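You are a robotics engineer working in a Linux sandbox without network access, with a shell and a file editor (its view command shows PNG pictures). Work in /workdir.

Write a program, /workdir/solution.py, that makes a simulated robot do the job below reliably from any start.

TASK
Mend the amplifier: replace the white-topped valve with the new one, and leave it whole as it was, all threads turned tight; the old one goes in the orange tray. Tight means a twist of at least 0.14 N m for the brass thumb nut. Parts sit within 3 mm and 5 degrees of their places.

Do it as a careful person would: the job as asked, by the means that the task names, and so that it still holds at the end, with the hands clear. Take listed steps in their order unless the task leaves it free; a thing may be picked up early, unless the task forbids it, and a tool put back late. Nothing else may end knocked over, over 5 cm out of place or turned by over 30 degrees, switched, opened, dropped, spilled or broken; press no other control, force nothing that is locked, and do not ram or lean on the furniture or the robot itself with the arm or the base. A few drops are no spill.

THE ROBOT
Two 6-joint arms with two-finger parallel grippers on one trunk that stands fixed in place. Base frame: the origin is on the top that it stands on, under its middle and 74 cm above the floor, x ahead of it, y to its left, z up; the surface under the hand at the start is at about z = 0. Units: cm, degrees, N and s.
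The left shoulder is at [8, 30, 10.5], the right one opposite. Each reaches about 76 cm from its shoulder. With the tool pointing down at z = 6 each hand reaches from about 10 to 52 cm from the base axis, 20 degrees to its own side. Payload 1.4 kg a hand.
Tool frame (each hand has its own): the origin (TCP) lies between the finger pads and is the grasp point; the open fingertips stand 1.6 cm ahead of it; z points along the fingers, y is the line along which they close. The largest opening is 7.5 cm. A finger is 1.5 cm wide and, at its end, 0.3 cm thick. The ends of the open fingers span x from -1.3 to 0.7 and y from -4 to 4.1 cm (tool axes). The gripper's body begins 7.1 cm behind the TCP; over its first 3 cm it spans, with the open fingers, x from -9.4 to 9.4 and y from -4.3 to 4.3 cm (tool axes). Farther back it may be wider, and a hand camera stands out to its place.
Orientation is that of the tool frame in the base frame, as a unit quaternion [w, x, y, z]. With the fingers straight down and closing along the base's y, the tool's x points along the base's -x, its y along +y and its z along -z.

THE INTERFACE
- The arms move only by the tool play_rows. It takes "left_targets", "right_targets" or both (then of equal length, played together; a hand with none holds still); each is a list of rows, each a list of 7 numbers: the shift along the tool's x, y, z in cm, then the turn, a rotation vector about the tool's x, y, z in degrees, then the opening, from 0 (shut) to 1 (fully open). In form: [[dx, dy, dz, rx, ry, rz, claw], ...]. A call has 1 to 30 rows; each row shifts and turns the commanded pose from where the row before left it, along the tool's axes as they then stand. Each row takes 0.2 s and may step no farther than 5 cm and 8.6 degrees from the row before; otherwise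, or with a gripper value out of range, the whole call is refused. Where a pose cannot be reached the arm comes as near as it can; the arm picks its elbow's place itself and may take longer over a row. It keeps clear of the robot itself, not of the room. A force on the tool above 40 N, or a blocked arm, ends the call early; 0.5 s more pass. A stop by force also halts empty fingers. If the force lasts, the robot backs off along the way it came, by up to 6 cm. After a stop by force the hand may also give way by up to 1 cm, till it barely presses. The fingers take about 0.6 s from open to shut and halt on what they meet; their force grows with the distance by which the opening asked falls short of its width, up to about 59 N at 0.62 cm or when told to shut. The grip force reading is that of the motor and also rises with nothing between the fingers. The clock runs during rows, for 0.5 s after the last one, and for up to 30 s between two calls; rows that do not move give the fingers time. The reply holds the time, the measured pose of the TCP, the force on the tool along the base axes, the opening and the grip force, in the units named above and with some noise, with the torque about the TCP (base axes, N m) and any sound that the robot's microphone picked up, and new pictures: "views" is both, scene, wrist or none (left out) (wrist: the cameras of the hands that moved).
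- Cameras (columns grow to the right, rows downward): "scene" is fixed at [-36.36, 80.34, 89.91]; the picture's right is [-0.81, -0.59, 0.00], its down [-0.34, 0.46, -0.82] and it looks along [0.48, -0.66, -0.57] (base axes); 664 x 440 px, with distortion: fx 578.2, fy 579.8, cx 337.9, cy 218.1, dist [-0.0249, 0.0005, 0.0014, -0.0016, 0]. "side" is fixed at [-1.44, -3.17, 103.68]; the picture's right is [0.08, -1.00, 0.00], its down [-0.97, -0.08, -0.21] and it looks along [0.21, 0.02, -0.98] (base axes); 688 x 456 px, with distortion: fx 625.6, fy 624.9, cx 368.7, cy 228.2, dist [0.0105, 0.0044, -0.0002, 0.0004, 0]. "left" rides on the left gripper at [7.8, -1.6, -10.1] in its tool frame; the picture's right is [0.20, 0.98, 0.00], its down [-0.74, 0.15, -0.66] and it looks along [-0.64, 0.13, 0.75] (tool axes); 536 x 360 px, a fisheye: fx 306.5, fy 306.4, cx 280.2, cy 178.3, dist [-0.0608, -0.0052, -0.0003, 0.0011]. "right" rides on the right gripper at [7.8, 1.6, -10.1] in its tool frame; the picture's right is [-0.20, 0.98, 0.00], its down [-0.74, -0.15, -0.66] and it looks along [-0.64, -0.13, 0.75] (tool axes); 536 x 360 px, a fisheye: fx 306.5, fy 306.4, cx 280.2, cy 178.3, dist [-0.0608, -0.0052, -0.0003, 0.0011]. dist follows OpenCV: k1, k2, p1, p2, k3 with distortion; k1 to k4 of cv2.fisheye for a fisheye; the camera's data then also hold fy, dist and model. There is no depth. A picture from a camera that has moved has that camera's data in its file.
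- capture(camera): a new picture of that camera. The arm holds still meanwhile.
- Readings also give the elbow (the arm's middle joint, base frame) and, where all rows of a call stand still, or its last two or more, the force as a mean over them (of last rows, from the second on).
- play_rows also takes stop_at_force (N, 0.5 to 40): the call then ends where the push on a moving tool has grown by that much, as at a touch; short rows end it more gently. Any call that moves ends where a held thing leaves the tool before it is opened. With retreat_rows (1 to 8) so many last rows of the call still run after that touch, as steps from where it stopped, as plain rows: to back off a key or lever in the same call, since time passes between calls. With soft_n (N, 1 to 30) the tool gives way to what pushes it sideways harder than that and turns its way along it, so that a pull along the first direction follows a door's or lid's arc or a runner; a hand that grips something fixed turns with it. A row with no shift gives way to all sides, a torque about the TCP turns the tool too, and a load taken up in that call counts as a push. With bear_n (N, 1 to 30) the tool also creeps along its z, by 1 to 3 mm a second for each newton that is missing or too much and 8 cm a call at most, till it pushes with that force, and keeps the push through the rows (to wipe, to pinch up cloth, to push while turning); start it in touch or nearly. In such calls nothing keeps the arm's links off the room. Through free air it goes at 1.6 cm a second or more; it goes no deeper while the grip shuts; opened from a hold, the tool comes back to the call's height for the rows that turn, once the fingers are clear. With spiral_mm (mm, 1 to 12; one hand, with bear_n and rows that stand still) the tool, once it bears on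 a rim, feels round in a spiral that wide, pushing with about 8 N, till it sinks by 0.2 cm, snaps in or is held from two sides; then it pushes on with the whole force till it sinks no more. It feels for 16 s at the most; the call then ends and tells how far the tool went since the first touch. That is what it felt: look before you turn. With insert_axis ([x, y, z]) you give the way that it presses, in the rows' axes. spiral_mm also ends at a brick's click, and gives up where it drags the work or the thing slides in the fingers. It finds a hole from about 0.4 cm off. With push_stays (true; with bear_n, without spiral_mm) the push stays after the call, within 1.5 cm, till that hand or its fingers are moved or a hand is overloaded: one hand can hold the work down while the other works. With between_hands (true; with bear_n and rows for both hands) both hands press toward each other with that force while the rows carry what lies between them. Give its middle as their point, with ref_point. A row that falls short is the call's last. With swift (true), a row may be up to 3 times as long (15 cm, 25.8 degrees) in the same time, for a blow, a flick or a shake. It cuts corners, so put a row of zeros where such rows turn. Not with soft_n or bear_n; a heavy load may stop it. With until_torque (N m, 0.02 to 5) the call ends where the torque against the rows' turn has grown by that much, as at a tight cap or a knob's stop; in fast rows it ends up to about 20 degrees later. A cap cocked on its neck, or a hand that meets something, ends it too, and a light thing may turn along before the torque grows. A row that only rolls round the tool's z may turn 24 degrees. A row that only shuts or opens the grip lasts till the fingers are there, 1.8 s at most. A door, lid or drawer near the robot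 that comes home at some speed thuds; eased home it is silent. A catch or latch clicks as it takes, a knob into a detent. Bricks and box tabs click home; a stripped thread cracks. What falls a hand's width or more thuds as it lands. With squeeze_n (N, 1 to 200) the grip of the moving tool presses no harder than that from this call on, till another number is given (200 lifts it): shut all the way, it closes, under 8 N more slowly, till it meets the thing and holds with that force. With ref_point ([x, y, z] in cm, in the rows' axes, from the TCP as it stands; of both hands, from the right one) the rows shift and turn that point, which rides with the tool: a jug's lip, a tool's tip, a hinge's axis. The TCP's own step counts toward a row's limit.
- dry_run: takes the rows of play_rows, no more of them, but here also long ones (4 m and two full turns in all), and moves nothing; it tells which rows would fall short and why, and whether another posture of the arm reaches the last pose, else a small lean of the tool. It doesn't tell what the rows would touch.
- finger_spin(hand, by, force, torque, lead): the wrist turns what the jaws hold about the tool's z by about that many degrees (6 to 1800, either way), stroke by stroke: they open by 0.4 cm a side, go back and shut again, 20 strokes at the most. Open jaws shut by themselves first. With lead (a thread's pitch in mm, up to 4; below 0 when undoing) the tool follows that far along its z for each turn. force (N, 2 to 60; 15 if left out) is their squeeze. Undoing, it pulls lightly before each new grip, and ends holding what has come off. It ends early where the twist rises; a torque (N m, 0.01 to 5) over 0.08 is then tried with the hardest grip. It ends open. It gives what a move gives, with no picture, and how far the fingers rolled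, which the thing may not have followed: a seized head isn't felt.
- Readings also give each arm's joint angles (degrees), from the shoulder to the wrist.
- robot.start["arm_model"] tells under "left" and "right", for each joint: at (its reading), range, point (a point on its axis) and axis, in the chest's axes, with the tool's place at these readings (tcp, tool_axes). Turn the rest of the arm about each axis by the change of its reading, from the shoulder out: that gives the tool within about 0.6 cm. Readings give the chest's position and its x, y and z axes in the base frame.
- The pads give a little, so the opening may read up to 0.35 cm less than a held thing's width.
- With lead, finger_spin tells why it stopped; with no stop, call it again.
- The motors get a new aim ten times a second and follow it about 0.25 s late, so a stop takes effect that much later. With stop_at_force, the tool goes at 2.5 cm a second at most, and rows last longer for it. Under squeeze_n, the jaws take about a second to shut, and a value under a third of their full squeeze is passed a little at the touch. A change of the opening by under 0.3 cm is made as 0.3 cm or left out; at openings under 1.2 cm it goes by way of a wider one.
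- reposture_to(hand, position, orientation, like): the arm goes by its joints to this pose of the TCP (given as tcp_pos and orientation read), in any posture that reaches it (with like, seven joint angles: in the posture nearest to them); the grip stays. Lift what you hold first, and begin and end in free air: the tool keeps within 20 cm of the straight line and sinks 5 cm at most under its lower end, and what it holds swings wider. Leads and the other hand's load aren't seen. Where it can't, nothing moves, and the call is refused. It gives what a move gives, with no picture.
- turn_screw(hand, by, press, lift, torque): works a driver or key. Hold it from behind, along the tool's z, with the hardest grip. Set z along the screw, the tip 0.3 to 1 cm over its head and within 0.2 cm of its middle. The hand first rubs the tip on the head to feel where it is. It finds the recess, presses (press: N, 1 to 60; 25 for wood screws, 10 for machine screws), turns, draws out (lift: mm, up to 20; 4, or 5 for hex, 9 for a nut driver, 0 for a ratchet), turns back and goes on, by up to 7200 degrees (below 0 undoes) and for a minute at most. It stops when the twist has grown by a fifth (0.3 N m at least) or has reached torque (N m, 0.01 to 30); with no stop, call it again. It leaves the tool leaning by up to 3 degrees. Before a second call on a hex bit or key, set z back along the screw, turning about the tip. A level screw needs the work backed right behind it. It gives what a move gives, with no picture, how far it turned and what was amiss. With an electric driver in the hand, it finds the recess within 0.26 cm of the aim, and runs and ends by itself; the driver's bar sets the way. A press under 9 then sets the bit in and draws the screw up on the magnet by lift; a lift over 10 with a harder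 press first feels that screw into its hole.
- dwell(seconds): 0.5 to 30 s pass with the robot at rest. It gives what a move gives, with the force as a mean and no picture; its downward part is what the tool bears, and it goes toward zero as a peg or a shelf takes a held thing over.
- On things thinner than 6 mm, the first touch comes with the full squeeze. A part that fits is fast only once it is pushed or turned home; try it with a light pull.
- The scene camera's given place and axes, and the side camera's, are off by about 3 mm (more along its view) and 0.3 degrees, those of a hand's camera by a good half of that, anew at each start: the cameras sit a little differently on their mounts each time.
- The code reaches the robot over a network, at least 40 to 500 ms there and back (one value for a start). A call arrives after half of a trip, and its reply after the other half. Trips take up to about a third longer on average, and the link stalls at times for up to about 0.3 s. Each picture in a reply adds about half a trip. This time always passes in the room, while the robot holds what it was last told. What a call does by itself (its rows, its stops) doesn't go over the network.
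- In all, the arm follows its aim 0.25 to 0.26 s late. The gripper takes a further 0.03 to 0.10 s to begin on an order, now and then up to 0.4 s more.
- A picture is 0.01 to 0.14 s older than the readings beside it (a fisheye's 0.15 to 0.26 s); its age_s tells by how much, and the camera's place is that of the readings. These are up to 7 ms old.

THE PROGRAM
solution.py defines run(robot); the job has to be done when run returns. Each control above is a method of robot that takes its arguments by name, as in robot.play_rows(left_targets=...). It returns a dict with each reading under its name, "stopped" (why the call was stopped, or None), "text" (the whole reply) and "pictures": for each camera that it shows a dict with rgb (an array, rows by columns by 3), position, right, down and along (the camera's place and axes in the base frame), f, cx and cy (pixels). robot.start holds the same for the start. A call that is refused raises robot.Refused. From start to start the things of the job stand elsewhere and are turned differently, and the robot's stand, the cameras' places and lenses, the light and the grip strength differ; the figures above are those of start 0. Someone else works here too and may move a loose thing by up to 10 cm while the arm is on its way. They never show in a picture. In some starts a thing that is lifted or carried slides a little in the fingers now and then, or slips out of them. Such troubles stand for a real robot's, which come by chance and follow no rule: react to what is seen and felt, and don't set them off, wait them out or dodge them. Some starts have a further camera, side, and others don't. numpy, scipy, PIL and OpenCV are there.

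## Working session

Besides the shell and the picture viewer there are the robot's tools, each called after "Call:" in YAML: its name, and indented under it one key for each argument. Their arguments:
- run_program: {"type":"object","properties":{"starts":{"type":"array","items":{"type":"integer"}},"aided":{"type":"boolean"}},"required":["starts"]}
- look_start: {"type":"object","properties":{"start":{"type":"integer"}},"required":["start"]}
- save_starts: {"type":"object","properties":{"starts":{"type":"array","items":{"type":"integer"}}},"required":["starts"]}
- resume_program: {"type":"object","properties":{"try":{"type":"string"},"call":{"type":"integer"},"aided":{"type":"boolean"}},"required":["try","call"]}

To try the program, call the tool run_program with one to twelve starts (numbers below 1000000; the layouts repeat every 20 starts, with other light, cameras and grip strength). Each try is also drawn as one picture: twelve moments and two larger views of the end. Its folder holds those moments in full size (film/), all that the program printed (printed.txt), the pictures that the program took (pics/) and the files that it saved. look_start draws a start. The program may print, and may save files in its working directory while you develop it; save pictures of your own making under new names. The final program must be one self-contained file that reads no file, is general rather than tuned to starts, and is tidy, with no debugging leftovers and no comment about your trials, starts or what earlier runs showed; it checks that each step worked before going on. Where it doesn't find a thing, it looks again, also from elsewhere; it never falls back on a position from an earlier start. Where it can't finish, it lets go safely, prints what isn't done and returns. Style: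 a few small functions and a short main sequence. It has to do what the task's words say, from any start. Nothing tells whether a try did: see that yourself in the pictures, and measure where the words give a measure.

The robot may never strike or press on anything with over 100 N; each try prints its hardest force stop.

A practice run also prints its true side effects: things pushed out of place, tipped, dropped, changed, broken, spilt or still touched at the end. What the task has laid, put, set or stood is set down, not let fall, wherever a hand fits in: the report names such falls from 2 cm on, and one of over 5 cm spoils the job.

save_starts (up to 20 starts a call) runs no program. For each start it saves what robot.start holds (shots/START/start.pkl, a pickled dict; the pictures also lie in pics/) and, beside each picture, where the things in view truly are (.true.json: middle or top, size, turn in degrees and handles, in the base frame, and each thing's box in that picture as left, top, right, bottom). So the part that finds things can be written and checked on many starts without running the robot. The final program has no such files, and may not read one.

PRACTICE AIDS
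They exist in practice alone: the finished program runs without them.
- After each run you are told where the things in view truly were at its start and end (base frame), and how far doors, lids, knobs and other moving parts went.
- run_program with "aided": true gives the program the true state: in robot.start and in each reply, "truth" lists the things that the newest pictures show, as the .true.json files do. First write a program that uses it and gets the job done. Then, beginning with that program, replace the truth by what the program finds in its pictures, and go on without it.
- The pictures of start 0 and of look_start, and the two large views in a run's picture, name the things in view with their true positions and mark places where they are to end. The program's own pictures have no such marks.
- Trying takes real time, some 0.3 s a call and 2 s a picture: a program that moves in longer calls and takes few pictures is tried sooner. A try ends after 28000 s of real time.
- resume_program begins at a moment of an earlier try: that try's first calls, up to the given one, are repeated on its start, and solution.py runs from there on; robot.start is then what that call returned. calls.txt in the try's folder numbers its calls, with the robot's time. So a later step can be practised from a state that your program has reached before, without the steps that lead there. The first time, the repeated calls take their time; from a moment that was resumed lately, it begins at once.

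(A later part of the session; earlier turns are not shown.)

Call:
run_program:
  starts: [0,2,11,13]
  aided: true

```text
start 0: the program ran to its end; ended at 315 s after 165 calls; force stops 0; side effects: va nut0 is still touched; picture: runs/016_start0/film.png
truly, at the start (base frame, cm): valve amplifier middle [23.2, -0.9, 8.0], turned -94.0 degrees; valve guard middle [20.0, -0.7, 14.1], turned -94.0 degrees; valve middle [20.4, 4.3, 8.8], turned -94.0 degrees; valve middle [19.4, -23.1, 1.5], turned -98.0 degrees; valve middle [19.6, -5.7, 8.8], turned -94.0 degrees; brass thumb nut middle [20.7, 9.0, 15.5], turned -94.0 degrees; brass thumb nut middle [19.2, -10.3, 15.5], turned -94.0 degrees; white-topped valve middle [20.0, -0.7, 8.8], turned -94.0 degrees; orange tray top [32.7, 20.0, 0.4], turned -90.0 degrees; microphone grille middle [32.7, 37.0, 2.4], turned -90.0 degrees; valve holder middle [31.7, -22.0, 1.7], turned 90.0 degrees; orange tray middle [32.7, 20.0, 1.4], turned -90.0 degrees; blue microphone sleeve middle [32.7, 45.0, 3.3], turned -90.0 degrees; orange rubber damper middle [24.7, 38.0, 0.4], turned -90.0 degrees; yellow foam liner middle [24.7, 45.0, 1.5], turned -90.0 degrees; microphone capsule middle [17.7, 38.0, 1.1], turned -90.0 degrees
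truly, at the end (base frame, cm): valve amplifier middle [23.2, -0.9, 8.0], turned -94.0 degrees; valve guard middle [20.0, -0.7, 14.1], turned -94.0 degrees; valve middle [20.4, 4.3, 8.8], turned -94.0 degrees; valve middle [19.4, -23.1, 1.5], turned -98.0 degrees; valve middle [19.6, -5.7, 8.8], turned -94.0 degrees; brass thumb nut middle [30.8, 23.0, 35.0], turned -91.0 degrees; brass thumb nut middle [19.2, -10.3, 15.5], turned -94.0 degrees; white-topped valve middle [20.0, -0.7, 8.8], turned -94.0 degrees; orange tray top [32.7, 20.0, 0.4], turned -90.0 degrees; orange tray middle [32.7, 20.0, 1.4], turned -90.0 degrees; microphone grille middle [32.7, 37.0, 2.4], turned -90.0 degrees; valve holder middle [31.7, -22.0, 1.7], turned 90.0 degrees; orange rubber damper middle [24.7, 38.0, 0.4], turned -90.0 degrees; blue microphone sleeve middle [32.7, 45.0, 3.3], turned -90.0 degrees; microphone capsule middle [17.7, 38.0, 1.1], turned -90.0 degrees; valve amplifier volume knob middle [14.8, -9.1, 2.7], turned to -0.0 degrees (shut -135.0, open 135.0)
truly, parts that move: valve amplifier volume knob turns from -135 (shut) to 135 (open) degrees: 0 at the start, 0 to 0 on the way, -0 at the end
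#135 no way to bring the thumb nut to its place
#142 no way to bring the thumb nut to its place
#147 no way to bring the thumb nut to its place
#152 no way to bring the thumb nut to its place
#157 no way to bring the thumb nut to its place
#162 no way to bring the thumb nut to its place
The amplifier is not mended; stopped at take off: no way to bring the thumb nut to its place.

start 2: the program ran to its end; ended at 788 s after 487 calls; force stops 0; side effects: none; picture: runs/016_start2/film.png
truly, at the start (base frame, cm): valve amplifier middle [17.2, -5.6, 8.0], turned -83.0 degrees; valve guard middle [14.1, -6.0, 14.1], turned -83.0 degrees; valve middle [13.4, -1.1, 8.8], turned -83.0 degrees; valve middle [36.3, -20.0, 1.5], turned -23.0 degrees; valve middle [14.7, -11.0, 8.8], turned -83.0 degrees; brass thumb nut middle [12.9, 3.6, 15.5], turned -83.0 degrees; brass thumb nut middle [15.2, -15.7, 15.5], turned -83.0 degrees; white-topped valve middle [14.1, -6.0, 8.8], turned -83.0 degrees; orange tray top [30.6, 15.8, 0.4], turned -148.0 degrees; microphone grille middle [32.7, 42.0, 2.4], turned -90.0 degrees; valve holder middle [31.7, -17.0, 1.7], turned 90.0 degrees; orange tray middle [30.6, 15.8, 1.4], turned -148.0 degrees; orange rubber damper middle [24.7, 43.0, 0.4], turned -90.0 degrees; blue microphone sleeve middle [32.7, 50.0, 3.3], turned -90.0 degrees; yellow foam liner middle [24.7, 50.0, 1.5], turned -90.0 degrees; amplifier leaflet middle [53.0, -3.8, 13.3], turned -90.0 degrees
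truly, at the end (base frame, cm): valve amplifier middle [16.5, -5.1, 8.0], turned -87.0 degrees; valve guard middle [38.7, 30.3, 0.7], turned -13.0 degrees; valve middle [13.0, -0.3, 8.8], turned -87.0 degrees; valve middle [36.3, -20.0, 1.5], turned -23.0 degrees; valve middle [13.6, -10.3, 8.8], turned -87.0 degrees; brass thumb nut middle [16.4, 13.8, 0.8], turned 28.0 degrees; brass thumb nut middle [27.4, -26.7, 0.8], turned -11.0 degrees; white-topped valve middle [31.8, 15.6, 3.6], turned 96.0 degrees; orange tray top [31.1, 16.1, 0.4], turned -151.0 degrees; valve holder middle [31.7, -17.0, 1.7], turned 90.0 degrees; valve amplifier volume knob middle [9.2, -14.3, 2.7], turned to 0.0 degrees (shut -135.0, open 135.0); green circuit board middle [19.0, -57.0, 2.9], turned -90.0 degrees; yellow drum pad middle [4.0, -50.0, 0.8], turned -87.0 degrees; amplifier leaflet middle [53.0, -3.8, 13.3], turned -90.0 degrees; green drum pad middle [-2.5, -50.0, 0.8], turned -89.0 degrees
truly, parts that move: valve amplifier volume knob turns from -135 (shut) to 135 (open) degrees: 0 at the start, 0 to 0 on the way, 0 at the end
#415 the valve did not stay where it was put
#466 the left arm was stopped on its way
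#466 it found no way there; nothing moved
#467 it found no way there; nothing moved
#468 it found no way there; nothing moved
#469 it found no way there; nothing moved
The amplifier is not mended; stopped at put in tray: it found no way there; nothing moved.
#472 it found no way there; nothing moved
#473 it found no way there; nothing moved
#474 it found no way there; nothing moved
#475 it found no way there; nothing moved
#476 it found no way there; nothing moved
#477 it found no way there; nothing moved
Traceback (most recent call last):
  File "solution.py", line 1683, in run
    try: _run(robot)
         ~~~~^^^^^^^
  File "solution.py", line 1630, in run
    persist(world, withdraw)
    ~~~~~~~^^^^^^^^^^^^^^^^^
  File "solution.py", line 1607, in persist
    raise Failed(f"{step.__name__.replace('_', ' ')}: {trouble}")
<run_path>.Failed: withdraw: it found no way there; nothing moved

start 11: the program ran to its end; ended at 683 s after 344 calls; force stops 0; side effects: va guard is still touched; picture: runs/016_start11/film.png
truly, at the start (base frame, cm): valve amplifier middle [26.6, 5.9, 8.0], turned -142.0 degrees; valve guard middle [24.6, 8.4, 14.1], turned -142.0 degrees; valve middle [28.5, 11.5, 8.8], turned -142.0 degrees; valve middle [27.5, -16.4, 1.5], turned -156.0 degrees; valve middle [20.6, 5.3, 8.8], turned -142.0 degrees; brass thumb nut middle [32.2, 14.4, 15.5], turned -142.0 degrees; brass thumb nut middle [16.9, 2.4, 15.5], turned -142.0 degrees; white-topped valve middle [24.6, 8.4, 8.8], turned -142.0 degrees; orange tray top [37.7, 30.0, 0.4], turned -90.0 degrees; orange tray middle [37.7, 30.0, 1.4], turned -90.0 degrees; microphone grille middle [37.7, 47.0, 2.4], turned -90.0 degrees; valve holder middle [36.7, -12.0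, 1.7], turned 90.0 degrees; orange rubber damper middle [29.7, 48.0, 0.4], turned -90.0 degrees; blue microphone sleeve middle [37.7, 55.0, 3.3], turned -90.0 degrees; microphone capsule middle [22.7, 48.0, 1.1], turned -90.0 degrees; yellow foam liner middle [29.7, 55.0, 1.5], turned -90.0 degrees
truly, at the end (base frame, cm): valve amplifier middle [26.5, 5.9, 8.0], turned -142.0 degrees; valve guard middle [30.5, -23.2, 34.6], turned -165.0 degrees; valve middle [28.5, 11.5, 8.8], turned -142.0 degrees; valve middle [27.5, -16.4, 1.5], turned -156.0 degrees; valve middle [20.6, 5.3, 8.8], turned -142.0 degrees; brass thumb nut middle [20.2, 21.4, 0.8], turned 65.0 degrees; brass thumb nut middle [11.1, -8.6, 0.8], turned -87.0 degrees; white-topped valve middle [24.6, 8.4, 8.8], turned -142.0 degrees; orange tray top [37.7, 30.0, 0.4], turned -90.0 degrees; orange tray middle [37.7, 30.0, 1.4], turned -90.0 degrees; valve holder middle [36.7, -12.0, 1.7], turned 90.0 degrees; valve amplifier volume knob middle [14.8, 6.5, 2.7], turned to 0.0 degrees (shut -135.0, open 135.0); microphone grille middle [37.7, 47.0, 2.4], turned -90.0 degrees; orange rubber damper middle [29.7, 48.0, 0.4], turned -90.0 degrees; microphone capsule middle [22.7, 48.0, 1.1], turned -90.0 degrees; amplifier leaflet middle [56.0, -0.1, 13.3], turned -87.0 degrees
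truly, parts that move: valve amplifier volume knob turns from -135 (shut) to 135 (open) degrees: 0 at the start, 0 to 0 on the way, 0 at the end
#309 no way to bring the guard to its place
#317 no way to bring the guard to its place
#323 no way to bring the guard to its place
#329 no way to bring the guard to its place
#335 no way to bring the guard to its place
#341 no way to bring the guard to its place
The amplifier is not mended; stopped at take off: no way to bring the guard to its place.

start 13: the program ran to its end; ended at 1398 s after 655 calls; force stops 0; side effects: mc grille was pushed out of place; picture: runs/016_start13/film.png
truly, at the start (base frame, cm): valve amplifier middle [31.5, -3.6, 8.0], turned -79.0 degrees; valve guard middle [28.3, -4.2, 14.1], turned -79.0 degrees; valve middle [27.4, 0.7, 8.8], turned -79.0 degrees; valve middle [46.7, -7.9, 1.5], turned 26.0 degrees; valve middle [29.3, -9.1, 8.8], turned -79.0 degrees; brass thumb nut middle [26.5, 5.3, 15.5], turned -79.0 degrees; brass thumb nut middle [30.2, -13.7, 15.5], turned -79.0 degrees; white-topped valve middle [28.3, -4.2, 8.8], turned -79.0 degrees; orange tray top [42.7, 20.0, 0.4], turned -90.0 degrees; microphone grille middle [42.7, 37.0, 2.4], turned -90.0 degrees; valve holder middle [41.7, -22.0, 1.7], turned 90.0 degrees; orange tray middle [42.7, 20.0, 1.4], turned -90.0 degrees; orange rubber damper middle [34.7, 38.0, 0.4], turned -90.0 degrees; blue microphone sleeve middle [42.7, 45.0, 3.3], turned -90.0 degrees; microphone capsule middle [27.7, 38.0, 1.1], turned -90.0 degrees; yellow foam liner middle [34.7, 45.0, 1.5], turned -90.0 degrees
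truly, at the end (base frame, cm): valve amplifier middle [31.5, -3.6, 8.0], turned -79.0 degrees; valve guard middle [15.4, -14.9, 0.7], turned -74.0 degrees; valve middle [27.4, 0.7, 8.8], turned -79.0 degrees; valve middle [46.7, -7.9, 1.5], turned 26.0 degrees; valve middle [29.3, -9.1, 8.8], turned -79.0 degrees; brass thumb nut middle [12.6, 5.1, 0.8], turned 94.0 degrees; brass thumb nut middle [28.6, -24.5, 0.8], turned -165.0 degrees; white-topped valve middle [43.1, 19.0, 3.7], turned -147.0 degrees; orange tray top [42.9, 19.4, 0.4], turned -87.0 degrees; valve amplifier volume knob middle [25.6, -13.8, 2.7], turned to -0.0 degrees (shut -135.0, open 135.0); valve holder middle [41.7, -22.0, 1.7], turned 90.0 degrees; orange tray middle [42.9, 19.4, 1.4], turned -87.0 degrees; microphone capsule middle [27.7, 38.0, 1.1], turned -90.0 degrees; orange rubber damper middle [34.7, 38.0, 0.4], turned -90.0 degrees; microphone grille middle [40.9, 41.9, 2.4], turned -133.0 degrees; yellow foam liner middle [34.7, 45.0, 1.5], turned -90.0 degrees
truly, parts that move: valve amplifier volume knob turns from -135 (shut) to 135 (open) degrees: 0 at the start, 0 to 0 on the way, -0 at the end
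#335 the valve did not stay where it was put
#398 the valve is nowhere to be seen
#457 the valve is nowhere to be seen
#518 the valve is nowhere to be seen
#585 the valve is nowhere to be seen
#651 the valve is nowhere to be seen
The amplifier is not mended; stopped at put in tray: the valve is nowhere to be seen.
```

```bash
cd /workdir; wc -l src/*.py; cat src/a_geom.py src/b_shapes.py
```

```text
   80 src/a_geom.py
  145 src/b_shapes.py
  251 src/c_vision.py
   66 src/d_kin.py
  213 src/e_arm.py
  103 src/f_colour.py
  143 src/g_world.py
  143 src/h_find.py
  247 src/i_handle.py
  106 src/j_nuts.py
  133 src/k_job.py
 1630 total
"""Replace the white-topped valve of the amplifier.

Every thing has a model of convex solids. Its outline is fitted to the pictures by a Kalman filter that also
learns how far the arms and the cameras are from their readings. Units: cm, degrees, N.
"""
import functools
import itertools

import cv2
import numpy as np
from scipy import ndimage
from scipy.spatial import ConvexHull
from scipy.spatial.transform import Rotation

UP = np.array([0.0, 0.0, 1.0])


class Failed(Exception):
    """A step did not work."""


# ---------------------------------------------------------------- geometry

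def pose(p=(0, 0, 0), r=(0, 0, 0)):
    """A 4 x 4 pose from a position and a rotation vector or matrix."""
    T = np.eye(4)
    T[:3, :3] = r if np.ndim(r) == 2 else cv2.Rodrigues(np.radians(np.asarray(r, float)))[0]
    T[:3, 3] = p
    return T


def inv(T):
    return np.linalg.inv(T)


def norm(v):
    return np.linalg.norm(v, axis=-1)


def unit(v):
    return np.asarray(v, float) / (norm(v)[..., None] + 1e-12)


def rotvec(T):
    return Rotation.from_matrix(T[..., :3, :3]).as_rotvec(degrees=True)


def apply(T, points):
    """Points moved by a pose, or by each of many poses."""
    return np.asarray(points, float) @ np.swapaxes(T[..., :3, :3], -1, -2) + (T[:3, 3] if T.ndim == 2 else T[..., None, :3, 3])


def raised(T, height):
    return pose(UP * height) @ T


def turned(angle):
    return pose(r=UP * angle)


def heading(v):
    return np.degrees(np.arctan2(v[1], v[0]))


def lean(T):
    """The angle between the z axis of a pose and the vertical."""
    return np.degrees(np.arccos(np.clip(T[2, 2], -1, 1)))


def angle_about(axis, a, b):
    return np.degrees(np.arctan2(np.cross(a, b) @ axis, np.sum(a * b, -1) - (a @ axis) * (b @ axis)))


def between(A, B, step=0.5, turn=3.0):
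    """Poses on the straight way from A (left out) to B."""
    shift, spin = B[:3, 3] - A[:3, 3], rotvec(inv(A) @ B)
    n = int(np.ceil(max(1, norm(shift) / step, norm(spin) / turn)))
    return np.array([pose(shift * k / n) @ A @ pose(r=spin * k / n) for k in range(1, n + 1)])


# ---------------------------------------------------------------- models of the things

COLOURS = {"table": (165, 150, 125), "maroon": (100, 55, 58), "black": (58, 58, 57), "metal": (165, 165, 165),
           "white": (175, 173, 165), "brass": (170, 130, 30), "wood": (160, 112, 68), "orange": (185, 78, 22),
           "brown": (48, 36, 32), "glass": (110, 102, 88), "getter": (45, 44, 46), "hole": (70, 60, 58),
           "bore": (75, 52, 26), "ivory": (175, 173, 165)}


class Solid:
    """A convex piece of a thing. Only a `seen` one gives outlines, only a `hard` one is an obstacle."""

    def __init__(self, points, colour, seen=True, hard=True):
        points = np.asarray(points, float)
        hull = ConvexHull(points)
        self.planes, face = np.unique(hull.equations.round(5) + 0.0, axis=0, return_inverse=True)
        face = face.ravel()
        edges = [(*np.delete(hull.simplices[i], k), face[i], face[j])
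                 for i, row in enumerate(hull.neighbors) for k, j in enumerate(row) if face[i] < face[j]]
        self.ends, self.faces = points[np.array(edges)[:, :2]], np.array(edges)[:, 2:]
        self.centre = points.mean(0)
        self.radius = norm(points - self.centre).max()
        self.points, self.colour, self.seen, self.hard = points, colour, seen, hard

    def outline(self, eye, spacing):
        """Points on the silhouette and the direction of the edge at each."""
        facing = (self.planes @ [*eye, 1] > 0)[self.faces]
        a, b = self.ends[facing[:, 0] != facing[:, 1]].transpose(1, 0, 2)
        reach = np.cumsum(norm(b - a))
        if not len(reach):
            return a, a
        n = int(max(6, reach[-1] / spacing))
        at = (np.arange(n) + 0.5) * reach[-1] / n
        k = np.searchsorted(reach, at)
        along = unit(b - a)[k]
        return b[k] - along * (reach[k] - at)[:, None], along

    def depth(self, eye, rays):
        """How far along each ray the solid is met (inf where it is missed)."""
        out = np.full(len(rays), np.inf)
        towards = self.centre - eye
        near = towards @ towards - (rays @ towards) ** 2 < self.radius ** 2
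        slope = rays[near] @ self.planes[:, :3].T + 1e-12
        t = -(self.planes @ [*eye, 1]) / slope
        enter, leave = np.where(slope < 0, t, 0).max(1), np.where(slope > 0, t, np.inf).min(1)
        out[near] = np.where((enter < leave) & (enter > 0), enter, np.inf)
        return out

    def distance(self, points):
        return (points @ self.planes[:, :3].T + self.planes[:, 3]).max(-1)


def box(xs, ys, zs, bevel=0.0):
    corners = np.array(list(itertools.product(xs, ys, zs)), float)
    inward = np.sign(corners.mean(0) - corners) * bevel
    return np.vstack([corners + inward * (1 - axis) for axis in np.eye(3)])


def lathe(profile, x=0.0, y=0.0, sides=20):
    """A round body from (radius, z) pairs."""
    a = np.arange(sides) * 2 * np.pi / sides
    grow = 1 + (np.pi / sides) ** 2 / 3
    return np.vstack([np.c_[x + r * grow * np.cos(a), y + r * grow * np.sin(a), np.full(sides, z)] for r, z in profile])


def rod(radius, low, high, x=0.0, y=0.0, sides=20):
    return lathe([(radius, low), (radius, high)], x, y, sides)


# The amplifier's frame lies on the table under the middle socket: x along the row of valves, y to the back.
# The guard's frame lies on its top, a nut's on its underside, a valve's at its pin tips with x to its mark.
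SOCKETS, STUDS = (-5.0, 0.0, 5.0), (-9.7, 9.7)
SEAT_Z, GUARD_Z, STUD_Z = 4.0, 14.8, 16.0
PIN_LENGTH, GUARD_DEPTH, HOLDER_Z, TRAY_FLOOR = 1.4, 1.4, 3.4, 0.4
PINS = (0.6, 0), (0, 0.8), (-1, 0), (0, -0.8)


def amplifier_solids():
    solids = [Solid(box((-11.45, 11.45), (-3.755, 10.165), (0.49, 5), 0.1), "maroon"),
              Solid(rod(1.28, 5, 9.12, 0, 7.67, 12), "metal", seen=False),
              Solid(rod(1.28, 9.12, 9.13, 0, 7.67), "metal", hard=False),
              Solid(box((7.6, 9.8), (-5.7, -3.8), (1.6, 3.8)), "black", seen=False)]
    for x in (-6, 6):
        solids.append(Solid(box((x - 2.94, x + 2.94), (5.35, 9.65), (4.8, 9.93), 0.2), "black"))
    for x in STUDS:
        solids += [Solid(rod(0.59, 5, 14.6, x, 0, 12), "metal"), Solid(rod(0.25, 14.6, STUD_Z, x, 0, 10), "metal")]
    for x in SOCKETS:
        solids += [Solid(rod(1.78, 5, 5.39, x), "ivory", hard=False),
                   Solid(box((x - 0.15, x + 0.15), (-2.95, -2.1), (5, 5.02)), "ivory", hard=False)]
        solids += [Solid(rod(0.24, 5.39, 5.4, x + b, -a, 10), "hole", hard=False) for a, b in PINS]
    return solids


def guard_solids():
    solids = [Solid(box((-11, 11), (-2.6, 2.6), (-0.2, 0)), "metal")]
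    solids += [Solid(box((-11, 11), (s * 2.6, s * 2.4), (-GUARD_DEPTH, -0.1)), "metal") for s in (-1, 1)]
    holes = [(1.4 * i, 1.2 * j) for i in range(-5, 6) for j in (-1, 0, 1)] + [(x, 0) for x in STUDS]
    return solids + [Solid(rod(0.335, 0, 0.01, x, y, 10), "hole", hard=False) for x, y in holes]


def nut_solids():
    return [Solid(rod(1.055, 0.4, 1.46), "brass"), Solid(rod(0.6, 0, 0.4), "brass"),
            Solid(rod(0.34, -0.01, 1.47, sides=10), "bore", hard=False)]


def valve_solids(top):
    dome = [(1.42, 6.62)] + [(1.42 * np.cos(a), 8.1 + 1.52 * np.sin(a)) for a in np.radians([0, 20, 40, 60, 82])]
    solids = [Solid(rod(1.485, PIN_LENGTH, 3.8), "brown"), Solid(rod(1.38, 3.8, 6.62, sides=12), "glass", seen=False),
              Solid(lathe(dome, sides=16), top, seen=top != "glass"),
              Solid(box((1.48, 1.52), (-0.125, 0.125), (1.8, 3.2)), "ivory", hard=False)]
    return solids + [Solid(lathe([(0.08, 0), (0.16, 0.2), (0.16, PIN_LENGTH)], x, y, 8), "brass", hard=False) for x, y in PINS]


def holder_solids():
    return [Solid(rod(3.4, 0, HOLDER_Z, sides=28), "wood"), Solid(rod(1.58, HOLDER_Z, HOLDER_Z + 0.01), "bore", hard=False)]


def tray_solids():
    rim = np.vstack([lathe([(0.9, 0), (1.05, 2.8)], x, y, 16) for x in (-3.2, 3.2) for y in (-5.2, 5.2)])
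    rim = np.vstack([rim, box((-3.8, 3.8), (-5.8, 5.8), (0, 2.8))])
    walls = [rim[rim @ outward > 0.99] for s in (-1, 1) for outward in ((s / 3.8, 0, 0), (0, s / 5.8, 0))]
    return [Solid(points, "orange") for points in walls + [box((-3.8, 3.8), (-5.8, 5.8), (0, TRAY_FLOOR))]]


@functools.cache
def hand_solids(width):
    tip = [(0.55, 0, 1.57), (0.55, 0.31, 1.57), (-0.7, 0, 1.55), (-0.7, 0.25, 1.55)]
    waist = [(0.555, 0.1, -1.08), (0.555, 0.76, -1.08), (-2.93, 0.065, -1.08), (-2.93, 0.5, -1.08)]
    root = [(0.555, 0.3, -5), (0.555, 2.38, -5), (-5.35, 0.275, -3.6), (-5.35, 1, -3.6)]
    heel = [(1, 0.3, -7), (1, 2.7, -7), (1, 2.7, -5.2), (-7, 0.3, -7), (-7, 0.3, -4.8), (-7, 2.5, -7)]
    fingers = [Solid((np.array(points) + [0, width / 2, 0]) * [1, s, 1], "black", seen)
               for points, seen in ((tip + waist, True), (waist + root, True), (root + heel, False)) for s in (-1, 1)]
    return fingers + [Solid(box((-9.4, 1.2), (-6, 6), (-9.3, -6.3)), "black", seen=False)]


def hand_balls(width, camera_y):
    """Balls (x, y, z, radius) that fill a hand, in the tool frame."""
    finger = [(0.4, 1.45, 0.2), (-0.7, 1.45, 0.2), (0.4, 0.3, 0.35), (-1.1, 0.3, 0.35), (0.3, -1.2, 0.5), (-1.9, -1.2, 0.5),
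              (0, -2.7, 0.8), (-2.9, -2.7, 0.8), (-0.3, -4.3, 1.2), (-4.5, -4.5, 1.1), (-0.4, -6, 1.45), (-3, -6, 1.45),
              (-6.3, -5.8, 1.3), (-8.5, -6.3, 1.3)]
    balls = [(x, s * (width / 2 + r), z, r) for x, z, r in finger for s in (-1, 1)]
    balls += [(x, y, -8.4, 1.7) for x in (-8, -4.4, -0.7) for y in (-3, 0, 3)]
    balls += [(-4.4, 0, z, 3.3) for z in (-11.5, -15, -18.5)] + [(-8.3, 0, -10.3, 1.5)]
    return np.array(balls + [(x, camera_y * x / 8, -12.3, 1.1) for x in (1.5, 3.5, 5.5)] + [(8.7, camera_y, -11.5, 2.3)])
```

```bash
cd /workdir; cat src/e_arm.py src/g_world.py
```

```text
OPEN = 7.5
FRICTION = np.array([0.3, 0.45, 0.5, 0.45, 0.5, 0.3])
STIFFNESS = np.array([1.45, 1.45, 1.45, 0.155, 0.155, 0.14])
PLAY = np.full(6, 0.15)
REST = np.array([15.0, -20.0, 75.0, 75.0, 90.0, 0.0])
MAST = np.array([(0, 0, 2, 5.4), (0, 0, 7.5, 4.8)] + [(0.5 - 0.36 * h, 0, 7.3 + h, 3.2) for h in range(4, 50, 3)])


def tool_pose(reading, side):
    return pose(reading[side + "_tcp_pos"], Rotation.from_quat(np.roll(reading[side + "_orientation"], -1)).as_matrix())


def camera_pose(picture):
    axes = np.transpose([picture["right"], picture["down"], picture["along"]])
    return pose(picture["position"], Rotation.from_matrix(axes).as_matrix())


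def gaps(a, a_radii, b, b_radii):
    """The least gap between two sets of balls."""
    squares = np.sum(a * a, -1)[..., None] + np.sum(b * b, -1)[..., None, :] - 2 * a @ np.swapaxes(b, -1, -2)
    return (np.sqrt(np.abs(squares)) - a_radii[:, None] - b_radii).min((-1, -2))


class Arm:
    """An arm with its hand and camera. Poses are true ones; joint angles are as the motors read them."""

    def __init__(self, world, side):
        start, belief = world.robot.start, world.belief
        self.world, self.side, self.chain = world, side, Chain(start, side)
        self.offset, self.play = belief.add(np.array([1.2, 1.2, 1.2, 2, 2, 2])), belief.add(PLAY)
        self.foot, self.camera, self.hand = (Thing(name, [], belief) for name in ("foot", side, "hand"))
        self.foot.put(pose(self.chain.points[0]), [0.7, 0.7, 0.5, 0.4, 0.4, 0.1])
        self.camera.put(inv(tool_pose(start, side)) @ camera_pose(start["pictures"][side]), np.full(6, 0.18), self)
        self.hand.put(np.eye(4), parent=self)
        self.command, self.bias, self.opening = tool_pose(start, side), np.zeros(6), OPEN
        self.aim = self.joints = self.chain.solve(self.command)
        self.held, self.adrift = None, False
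        self.update()

    def read(self, name):
        return np.asarray(self.world.reading[f"{self.side}_{name}"], float)

    def update(self):
        """Take in a new reading; what was known of the joints' play fades as they move."""
        before, self.joints = self.joints, self.chain.solve(tool_pose(self.world.reading, self.side))
        self.world.belief.forget(self.play, PLAY, 0.95 * np.exp(-np.abs(self.joints - before).max() / 40))
        self.world.belief.loosen(self.offset, 0.004 * np.sqrt(np.abs(self.joints - before)))
        self.hand.solids = hand_solids(round(float(self.read("gripper_width")), 1))

    def blocks(self):
        return [*self.offset, *self.play, *self.foot.block]

    def pose(self, x=None):
        return self.tool(x=x)

    def tool(self, q=None, x=None):
        x = self.world.belief.mean if x is None else x
        q = self.joints if q is None else q
        return self.foot.pose(x) @ inv(self.foot.local) @ self.chain.tool(q + x[self.offset] + x[self.play])

    def solve(self, T):
        x = self.world.belief.mean
        return self.chain.solve(self.foot.local @ inv(self.foot.pose()) @ T) - x[self.offset] - x[self.play]

    def bulk(self, width=None):
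        return hand_balls(self.read("gripper_width") if width is None else width, self.camera.local[1, 3])

    def limbs(self, q=None):
        return np.column_stack(self.chain.balls(self.joints if q is None else q))

    def filled(self):
        """Balls that fill this arm as it stands; the fingers come first."""
        return np.vstack([np.c_[apply(self.tool(), self.bulk()[:, :3]), self.bulk()[:, 3] + 0.6], self.limbs()])

    def clearance(self, q, balls, ignore, other, table=1):
        """For each posture the least gap from the hand (these balls) and the forearm to the room and the robot."""
        hand, radii = apply(self.tool(q), balls[:, :3]), balls[:, 3]
        limbs, sizes = self.chain.balls(q)
        moving, fixed = (np.concatenate([hand, limbs[:, 9:]], 1), np.r_[radii, sizes[9:]]), np.vstack([MAST, other])
        return np.minimum.reduce([(self.world.distance(moving[0], ignore) - moving[1]).min(1),
                                  (moving[0][..., 2] - moving[1]).min(1) * table,
                                  gaps(hand, radii, limbs[:, :7], sizes[:7]), gaps(*moving, fixed[:, :3], fixed[:, 3])])

    def margin(self, T, width=None, ignore=(), other=REST):
        """For tool poses: the clearance with the other arm at a posture, negative where the joints do not reach."""
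        q = self.solve(np.reshape(T, (-1, 4, 4)))
        margin = np.minimum(self.chain.room(q) - 1.5, 30) / 2
        reached = margin > 0
        if reached.any():
            clear = self.clearance(q[reached], self.bulk(width), ignore, self.world.other(self).limbs(other), table=4)
            margin[reached] = np.minimum(margin[reached] + 0.2, clear)
        return margin.reshape(np.shape(T)[:-2])

    def route(self, goal, wanted):
        """Postures that lead to the goal, keeping the wanted clearance away from the ends (RRT-connect)."""
        start, rng = self.joints, np.random.default_rng(0)
        ends, balls, load = np.array([start, goal]), self.bulk(max(self.opening, self.read("gripper_width"))), self.held
        if load:
            balls = np.vstack([balls, np.c_[apply(load.relative(), load.balls[:, :3]), load.balls[:, 3]]])
        clearance = functools.partial(self.clearance, balls=balls, ignore=[load], other=self.world.other(self).filled())
        slack = clearance(ends) - 0.1

        def free(a, b):
            q = np.linspace(a, b, int(np.abs(b - a).max() / 1.5) + 2)
            needed = np.minimum(wanted, (slack + 0.06 * np.abs(q[:, None] - ends).max(-1)).min(1))
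            return all((clearance(q[k::4]) >= needed[k::4]).all() for k in range(min(4, len(q))))

        trees = [[[start]], [[goal]]]
        for k in range(1200):
            tree, other = trees[k % 2], trees[1 - k % 2]
            path = tree[rng.integers(len(tree))]
            if k:
                step = rng.normal(size=6) * [12, 8, 8, 10, 12, 20] + (REST - path[-1]) * [0, 0.4, 0.6, 0.3, 0.3, 0]
                new = np.clip(path[-1] + step * rng.uniform(0.1, 1.3), self.chain.low + 2, self.chain.high - 2)
                if abs(new[4] - 90) > 70 or not free(path[-1], new):
                    continue
                path = path + [new]
                tree.append(path)
            back = min(other, key=lambda p: norm(p[-1] - path[-1]) * rng.uniform(1, 1.5))
            if free(path[-1], back[-1]):
                path = (path + back[::-1])[::1 - 2 * (k % 2)]
                short = [0]
                while short[-1] < len(path) - 1:
                    i = short[-1]
                    short.append(next(j for j in range(len(path) - 1, i, -1) if j == i + 1 or free(path[i], path[j])))
                return [path[i] for i in short]
        return None

    def run_rows(self, postures, **options):
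        """Send postures as rows, ahead of each joint by its friction. Returns False if the robot ended them early."""
        self.regain_command()
        last, commands = self.joints, []
        ahead = self.chain.solve(self.command) - self.bias - last
        for q in postures:
            ahead = np.clip(ahead + 4 * (q - last), -FRICTION, FRICTION)
            commands.append(q + self.bias + ahead)
            self.aim = last = q
        poses = self.chain.tool(np.clip(commands, self.chain.low, self.chain.high))
        poses = np.vstack([between(a, b, 4.9, 25 if "swift" in options else 8.55) for a, b in zip([self.command, *poses], poses)])
        for first in range(0, len(poses), 30):
            part = poses[first:first + 30]
            steps = inv(np.array([self.command, *part[:-1]])) @ part
            rows = np.c_[steps[:, :3, 3], rotvec(steps), np.full(len(steps), self.opening / OPEN)]
            reply = self.world.call("play_rows", **{self.side + "_targets": rows.tolist()}, **options)
            self.command = part[-1]
            if reply["stopped"] or "out of reach" in reply["text"]:
                self.aim, self.adrift = self.joints, True
                return False
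        return True

    def regain_command(self):
        """After a stop the robot's commanded pose is unknown: set it to the measured one."""
        if self.adrift:
            self.command, self.adrift = tool_pose(self.world.reading, self.side), False
            self.world.call("reposture_to", hand=self.side, position=self.read("tcp_pos").tolist(),
                            orientation=self.read("orientation").tolist(), like=self.read("joint angles").tolist())

    def travel(self, goal):
        """Go to a posture on a way that is clear of everything."""
        if np.abs(goal - self.joints).max() < 1:
            return
        path = self.route(goal, 2.0) or self.route(goal, 0.8)
        if path is None:
            raise Failed(f"no free way for the {self.side} arm")
        dense = np.vstack([np.linspace(a, b, 60) for a, b in zip(path, path[1:])])
        steps = inv(self.tool(dense[:-1])) @ self.tool(dense[1:])
        cost = np.r_[0, np.cumsum(np.maximum(norm(steps[:, :3, 3]) / 2.5, norm(rotvec(steps)) / 8) + 1e-6)]
        n = int(cost[-1]) + 3
        pace = np.cumsum(np.minimum(np.minimum(np.arange(n) + 1, n - np.arange(n)) / 3, 1))
        rows = np.transpose([np.interp(pace / pace[-1] * cost[-1], cost, joint) for joint in dense.T])
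        if not self.run_rows([*rows, goal]):
            raise Failed(f"the {self.side} arm was stopped on its way")

    def retreat(self):
        """Draw the hand out of a tight spot by the freest short way, then go to rest."""
        if np.abs(self.joints - REST).max() > 2:
            T = self.tool()
            ways = np.array([between(T, pose(way * 2.5) @ T @ pose(r=(0, -tilt, 0)), 0.51, 9)
                             for way in (UP, -T[:3, 2], T[:3, 0], -T[:3, 0]) for tilt in (0, 10, 20)])
            margins = np.minimum(self.margin(ways, ignore=[self.held], other=self.world.other(self).joints), 2)
            self.run_rows(self.solve(ways[np.argmax(margins.sum(1) - 0.2 * np.arange(len(ways)))]))
            self.travel(REST)

    def slide(self, T, step=0.6, **options):
        """Move the tool straight to a pose."""
        postures = self.solve(between(self.tool(), T, step, 4))
        if self.chain.room(postures).min() < -2:
            raise Failed(f"the {self.side} arm does not reach")
        return self.run_rows(postures, **options)

    def settle(self, T, point=(0, 0, 1), within=0.08, tries=6):
        """Bring a point of the tool exactly to where it lies at a nearby pose, learning the joints' sag."""
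        for _ in range(tries):
            if not self.slide(T):
                raise Failed(f"the {self.side} arm was stopped")
            miss = apply(self.tool(), point) - apply(T, point)
            if norm(miss * [1, 1, 0.6]) < within:
                break
            self.bias = np.clip(self.bias + 0.5 * (self.aim - self.joints), -1.2, 1.2)
        return miss

    def press(self, T, point, force):
        """Aim at a pose and bear upwards with this force (N) at a point of the tool, allowing for the soft joints."""
        q = self.solve(T)
        levers = (apply(self.tool(q + np.eye(6) * 0.01), [point])[:, 0, 2] - apply(T, point)[2]) / np.radians(1)
        return self.run_rows(np.linspace(self.aim, q + force * levers / STIFFNESS, 4)[1:])

    def jaws(self, opening, squeeze=200):
        self.opening = opening
        self.world.call("play_rows", **{self.side + "_targets": [[0] * 6 + [opening / OPEN]]}, squeeze_n=squeeze)
        return float(self.read("gripper_width"))


# ---------------------------------------------------------------- the room

PAD = np.array([-0.2, 0.0, 1.0])
AROUND = np.arange(0, 360, 15)
NUT_GRIP = np.array([0.0, 0.0, 0.95])
FLAT = np.array([1.0, 1.0, 0.0, 0.0, 0.0, 8.0])
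IN_FINGERS = np.array([0.05, 0.02, 0.05, 0.3, 1.0, 0.7])


def grips_at(point, yaws, tilts):
    """Tool poses from above with the pads at a point, the camera towards each yaw and lowered by each tilt."""
    return np.array([pose(point, UP * yaw) @ pose(r=(180, 0, 0)) @ pose(r=(0, -tilt, 0)) @ pose(-PAD)
                     for tilt in tilts for yaw in yaws])


def lying(radius, middle):
    """The pose of a round thing on its side."""
    return pose(UP * radius, (0, 90, 0)) @ pose(UP * -middle)


class World:
    """The robot, its last reading and what is known of the things around it.

    A thing has `rests`, the poses in which it can lie on the table. One that is handled also has `grips`, its `width`
    between the fingers, the `lift` that frees it, the `ends` at which it is fitted and `balls` that fill it.
    """

    def __init__(self, robot):
        self.robot, self.reading, self.belief = robot, dict(robot.start), Belief()
        self.things, self.rng = [], np.random.default_rng(0)
        self.amplifier = self.add("amplifier", amplifier_solids(), rests=[pose((0, -3.2, 0))])
        self.tray = self.add("tray", tray_solids(), rests=[turned(angle) for angle in (0, 60, 120)])
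        self.holder = self.add("valve holder", holder_solids(), rests=[pose()], round=True)
        self.guard = self.add("guard", guard_solids(), rests=[pose(UP * GUARD_DEPTH)], width=5.2, lift=3.3,
                              grips=grips_at(UP * -0.42, (0, 180), range(-10, 31, 5)), ends=[(x, 0, 0) for x in STUDS],
                              balls=np.array([(x, y, -0.7, 0.7) for x in np.linspace(-10.5, 10.5, 15) for y in (-2, 2)]))
        nut = dict(rests=[pose(), pose(UP * 1.46, (180, 0, 0))] + [turned(a) @ lying(1.03, 0.8) for a in AROUND[::3]],
                   width=2.1, lift=1.9, grips=grips_at(NUT_GRIP, AROUND, range(-180, 180, 9)), ends=[UP * 0],
                   balls=np.array([(0, 0, 0.75, 1.1)]), round=True)
        self.nuts = [self.add("thumb nut", nut_solids(), stud=x, **nut) for x in STUDS]
        across = [sign * tilt for sign in (-1, 1) for tilt in range(60, 140, 15)]
        valve = dict(rests=[lying(1.47, 4.8)], width=2.9, lift=3.6, ends=[UP * 0], keyed=True,
                     grips=np.vstack([grips_at(UP * 7.3, AROUND, range(10, 51, 8)), grips_at(UP * 3.0, AROUND, across)]),
                     balls=np.array([(0, 0, 0.9, 1)] + [(0, 0, z, 1.5) for z in (2.4, 3.8, 5.2, 6.7, 8.1)]))
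        self.valves = [self.add("valve", valve_solids("glass"), seat=pose((x, 0, SEAT_Z), UP * -90), **valve) for x in SOCKETS]
        self.new, self.old = self.add("new valve", valve_solids("getter"), **valve), None
        self.arms = [Arm(self, "left"), Arm(self, "right")]
        self.cameras = [Thing(name, [], self.belief) for name in ("scene", "side") if name in robot.start["pictures"]]
        for camera in self.cameras:
            camera.put(camera_pose(robot.start["pictures"][camera.name]), [0.25, 0.25, 0.5, 0.25, 0.25, 0.25])
        self.heights = np.full(GRID[::2, ::2, 0].shape, TALLEST)
        self.clutter = np.full((1, 1, 1), 50.0)

    def add(self, name, solids, **traits):
        self.things.append(Thing(name, solids, self.belief, **traits))
        return self.things[-1]

    def call(self, control, **arguments):
        reply = getattr(self.robot, control)(**arguments)
        self.reading.update(reply)
        for arm in self.arms:
            arm.update()
        self.trace(control, arguments, reply)  # DEV
        return reply

    def other(self, arm):
        return self.arms[arm is self.arms[0]]

    def placed(self):
        return [thing for thing in self.things if thing.local is not None]

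    def scene(self):
        return self.placed() + [arm.hand for arm in self.arms]

    def assembly(self):
        return [thing for thing in self.placed() if self.amplifier in (thing, thing.parent)]

    def view(self, camera, picture=None):
        picture = picture or self.call("capture", camera=camera.name)["pictures"][camera.name]
        balls = [arm.limbs() if camera is arm.camera else arm.filled()[20:] for arm in self.arms]
        return View(picture, camera, np.vstack([MAST, *balls]) * [1, 1, 1, 0.9])

    def match(self, view, things):
        """Fit things to a view. Returns those that it shows, with the share of outline found; others change nothing."""
        things, saved = list(dict.fromkeys(things)), self.belief.save()
        while things:
            shares, lengths = np.transpose(fit(view, things, self.scene(), self.belief))
            self.note(view, things, shares, lengths)  # DEV
            if shares[lengths >= 10].min(initial=1) > 0.42:
                view.eye = view.camera.pose()
                return {thing: share for thing, share, length in zip(things, shares, lengths) if length >= 10}
            self.belief.restore(saved)
            things.pop(np.argmin(shares + (lengths < 10)))
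        return {}

    def doubt(self, thing, much):
        """Allow for a thing having slid in the fingers or on the table."""
        if thing.parent in self.arms:
            thing.loosen(IN_FINGERS * much, thing.parent.tool() @ pose(PAD))
        else:
            (thing.parent or thing).loosen(FLAT * 0.04 * much, pose(thing.middle()))

    def confirm(self, arm, thing):
        """Look at a thing again, together with the amplifier. Returns all that was seen."""
        view, trials = self.view(arm.camera), []
        for loose in {self.amplifier, self.guard} & set(self.assembly()):
            loose.loosen(FLAT * 0.015)
        saved = self.belief.save()
        for much in (0.6, 9):
            self.belief.restore(saved)
            self.doubt(thing, much)
            seen = self.match(view, self.assembly() + [thing])
            trials.append((seen.get(thing, 0) - 0.008 * much, seen, self.belief.save()))
            if trials[0][0] > 0.85:
                break
        _, seen, saved = max(trials, key=lambda trial: trial[0])
        self.belief.restore(saved)
        if thing not in seen:
            raise Failed(f"the {thing.name} is not where it was")
        return seen

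    def chart(self, views):
        """Map all that is neither bare table nor a known thing as clutter."""
        for view in views:
            self.heights = carve(self.heights, view)
        self.heights[self.distance(GRID[::2, ::2] + UP * 1.5, clutter=False) < 1.5] = 0
        free = np.arange(45) >= ndimage.grey_opening(self.heights, 2)[..., None]
        self.clutter = ndimage.distance_transform_edt(free) - 0.5

    def distance(self, points, ignore=(), clutter=True):
        """How far points are from the things and the clutter."""
        flat = points.reshape(-1, 3)
        least = ndimage.map_coordinates(self.clutter, (flat - GRID[0, 0]).T, order=1, mode="nearest") + 50 * (not clutter)
        for thing in self.placed():
            if thing not in ignore:
                local = apply(inv(thing.pose()), flat)
                close = np.flatnonzero(np.einsum("ij,ij->i", local, local) < (norm(thing.corners()).max() + 7) ** 2)
                for solid in (s for s in thing.solids if s.hard and len(close)):
                    near = close[norm(local[close] - solid.centre) < solid.radius + 7]
                    least[near] = np.minimum(least[near], solid.distance(local[near]))
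        return least.reshape(points.shape[:-1])
```

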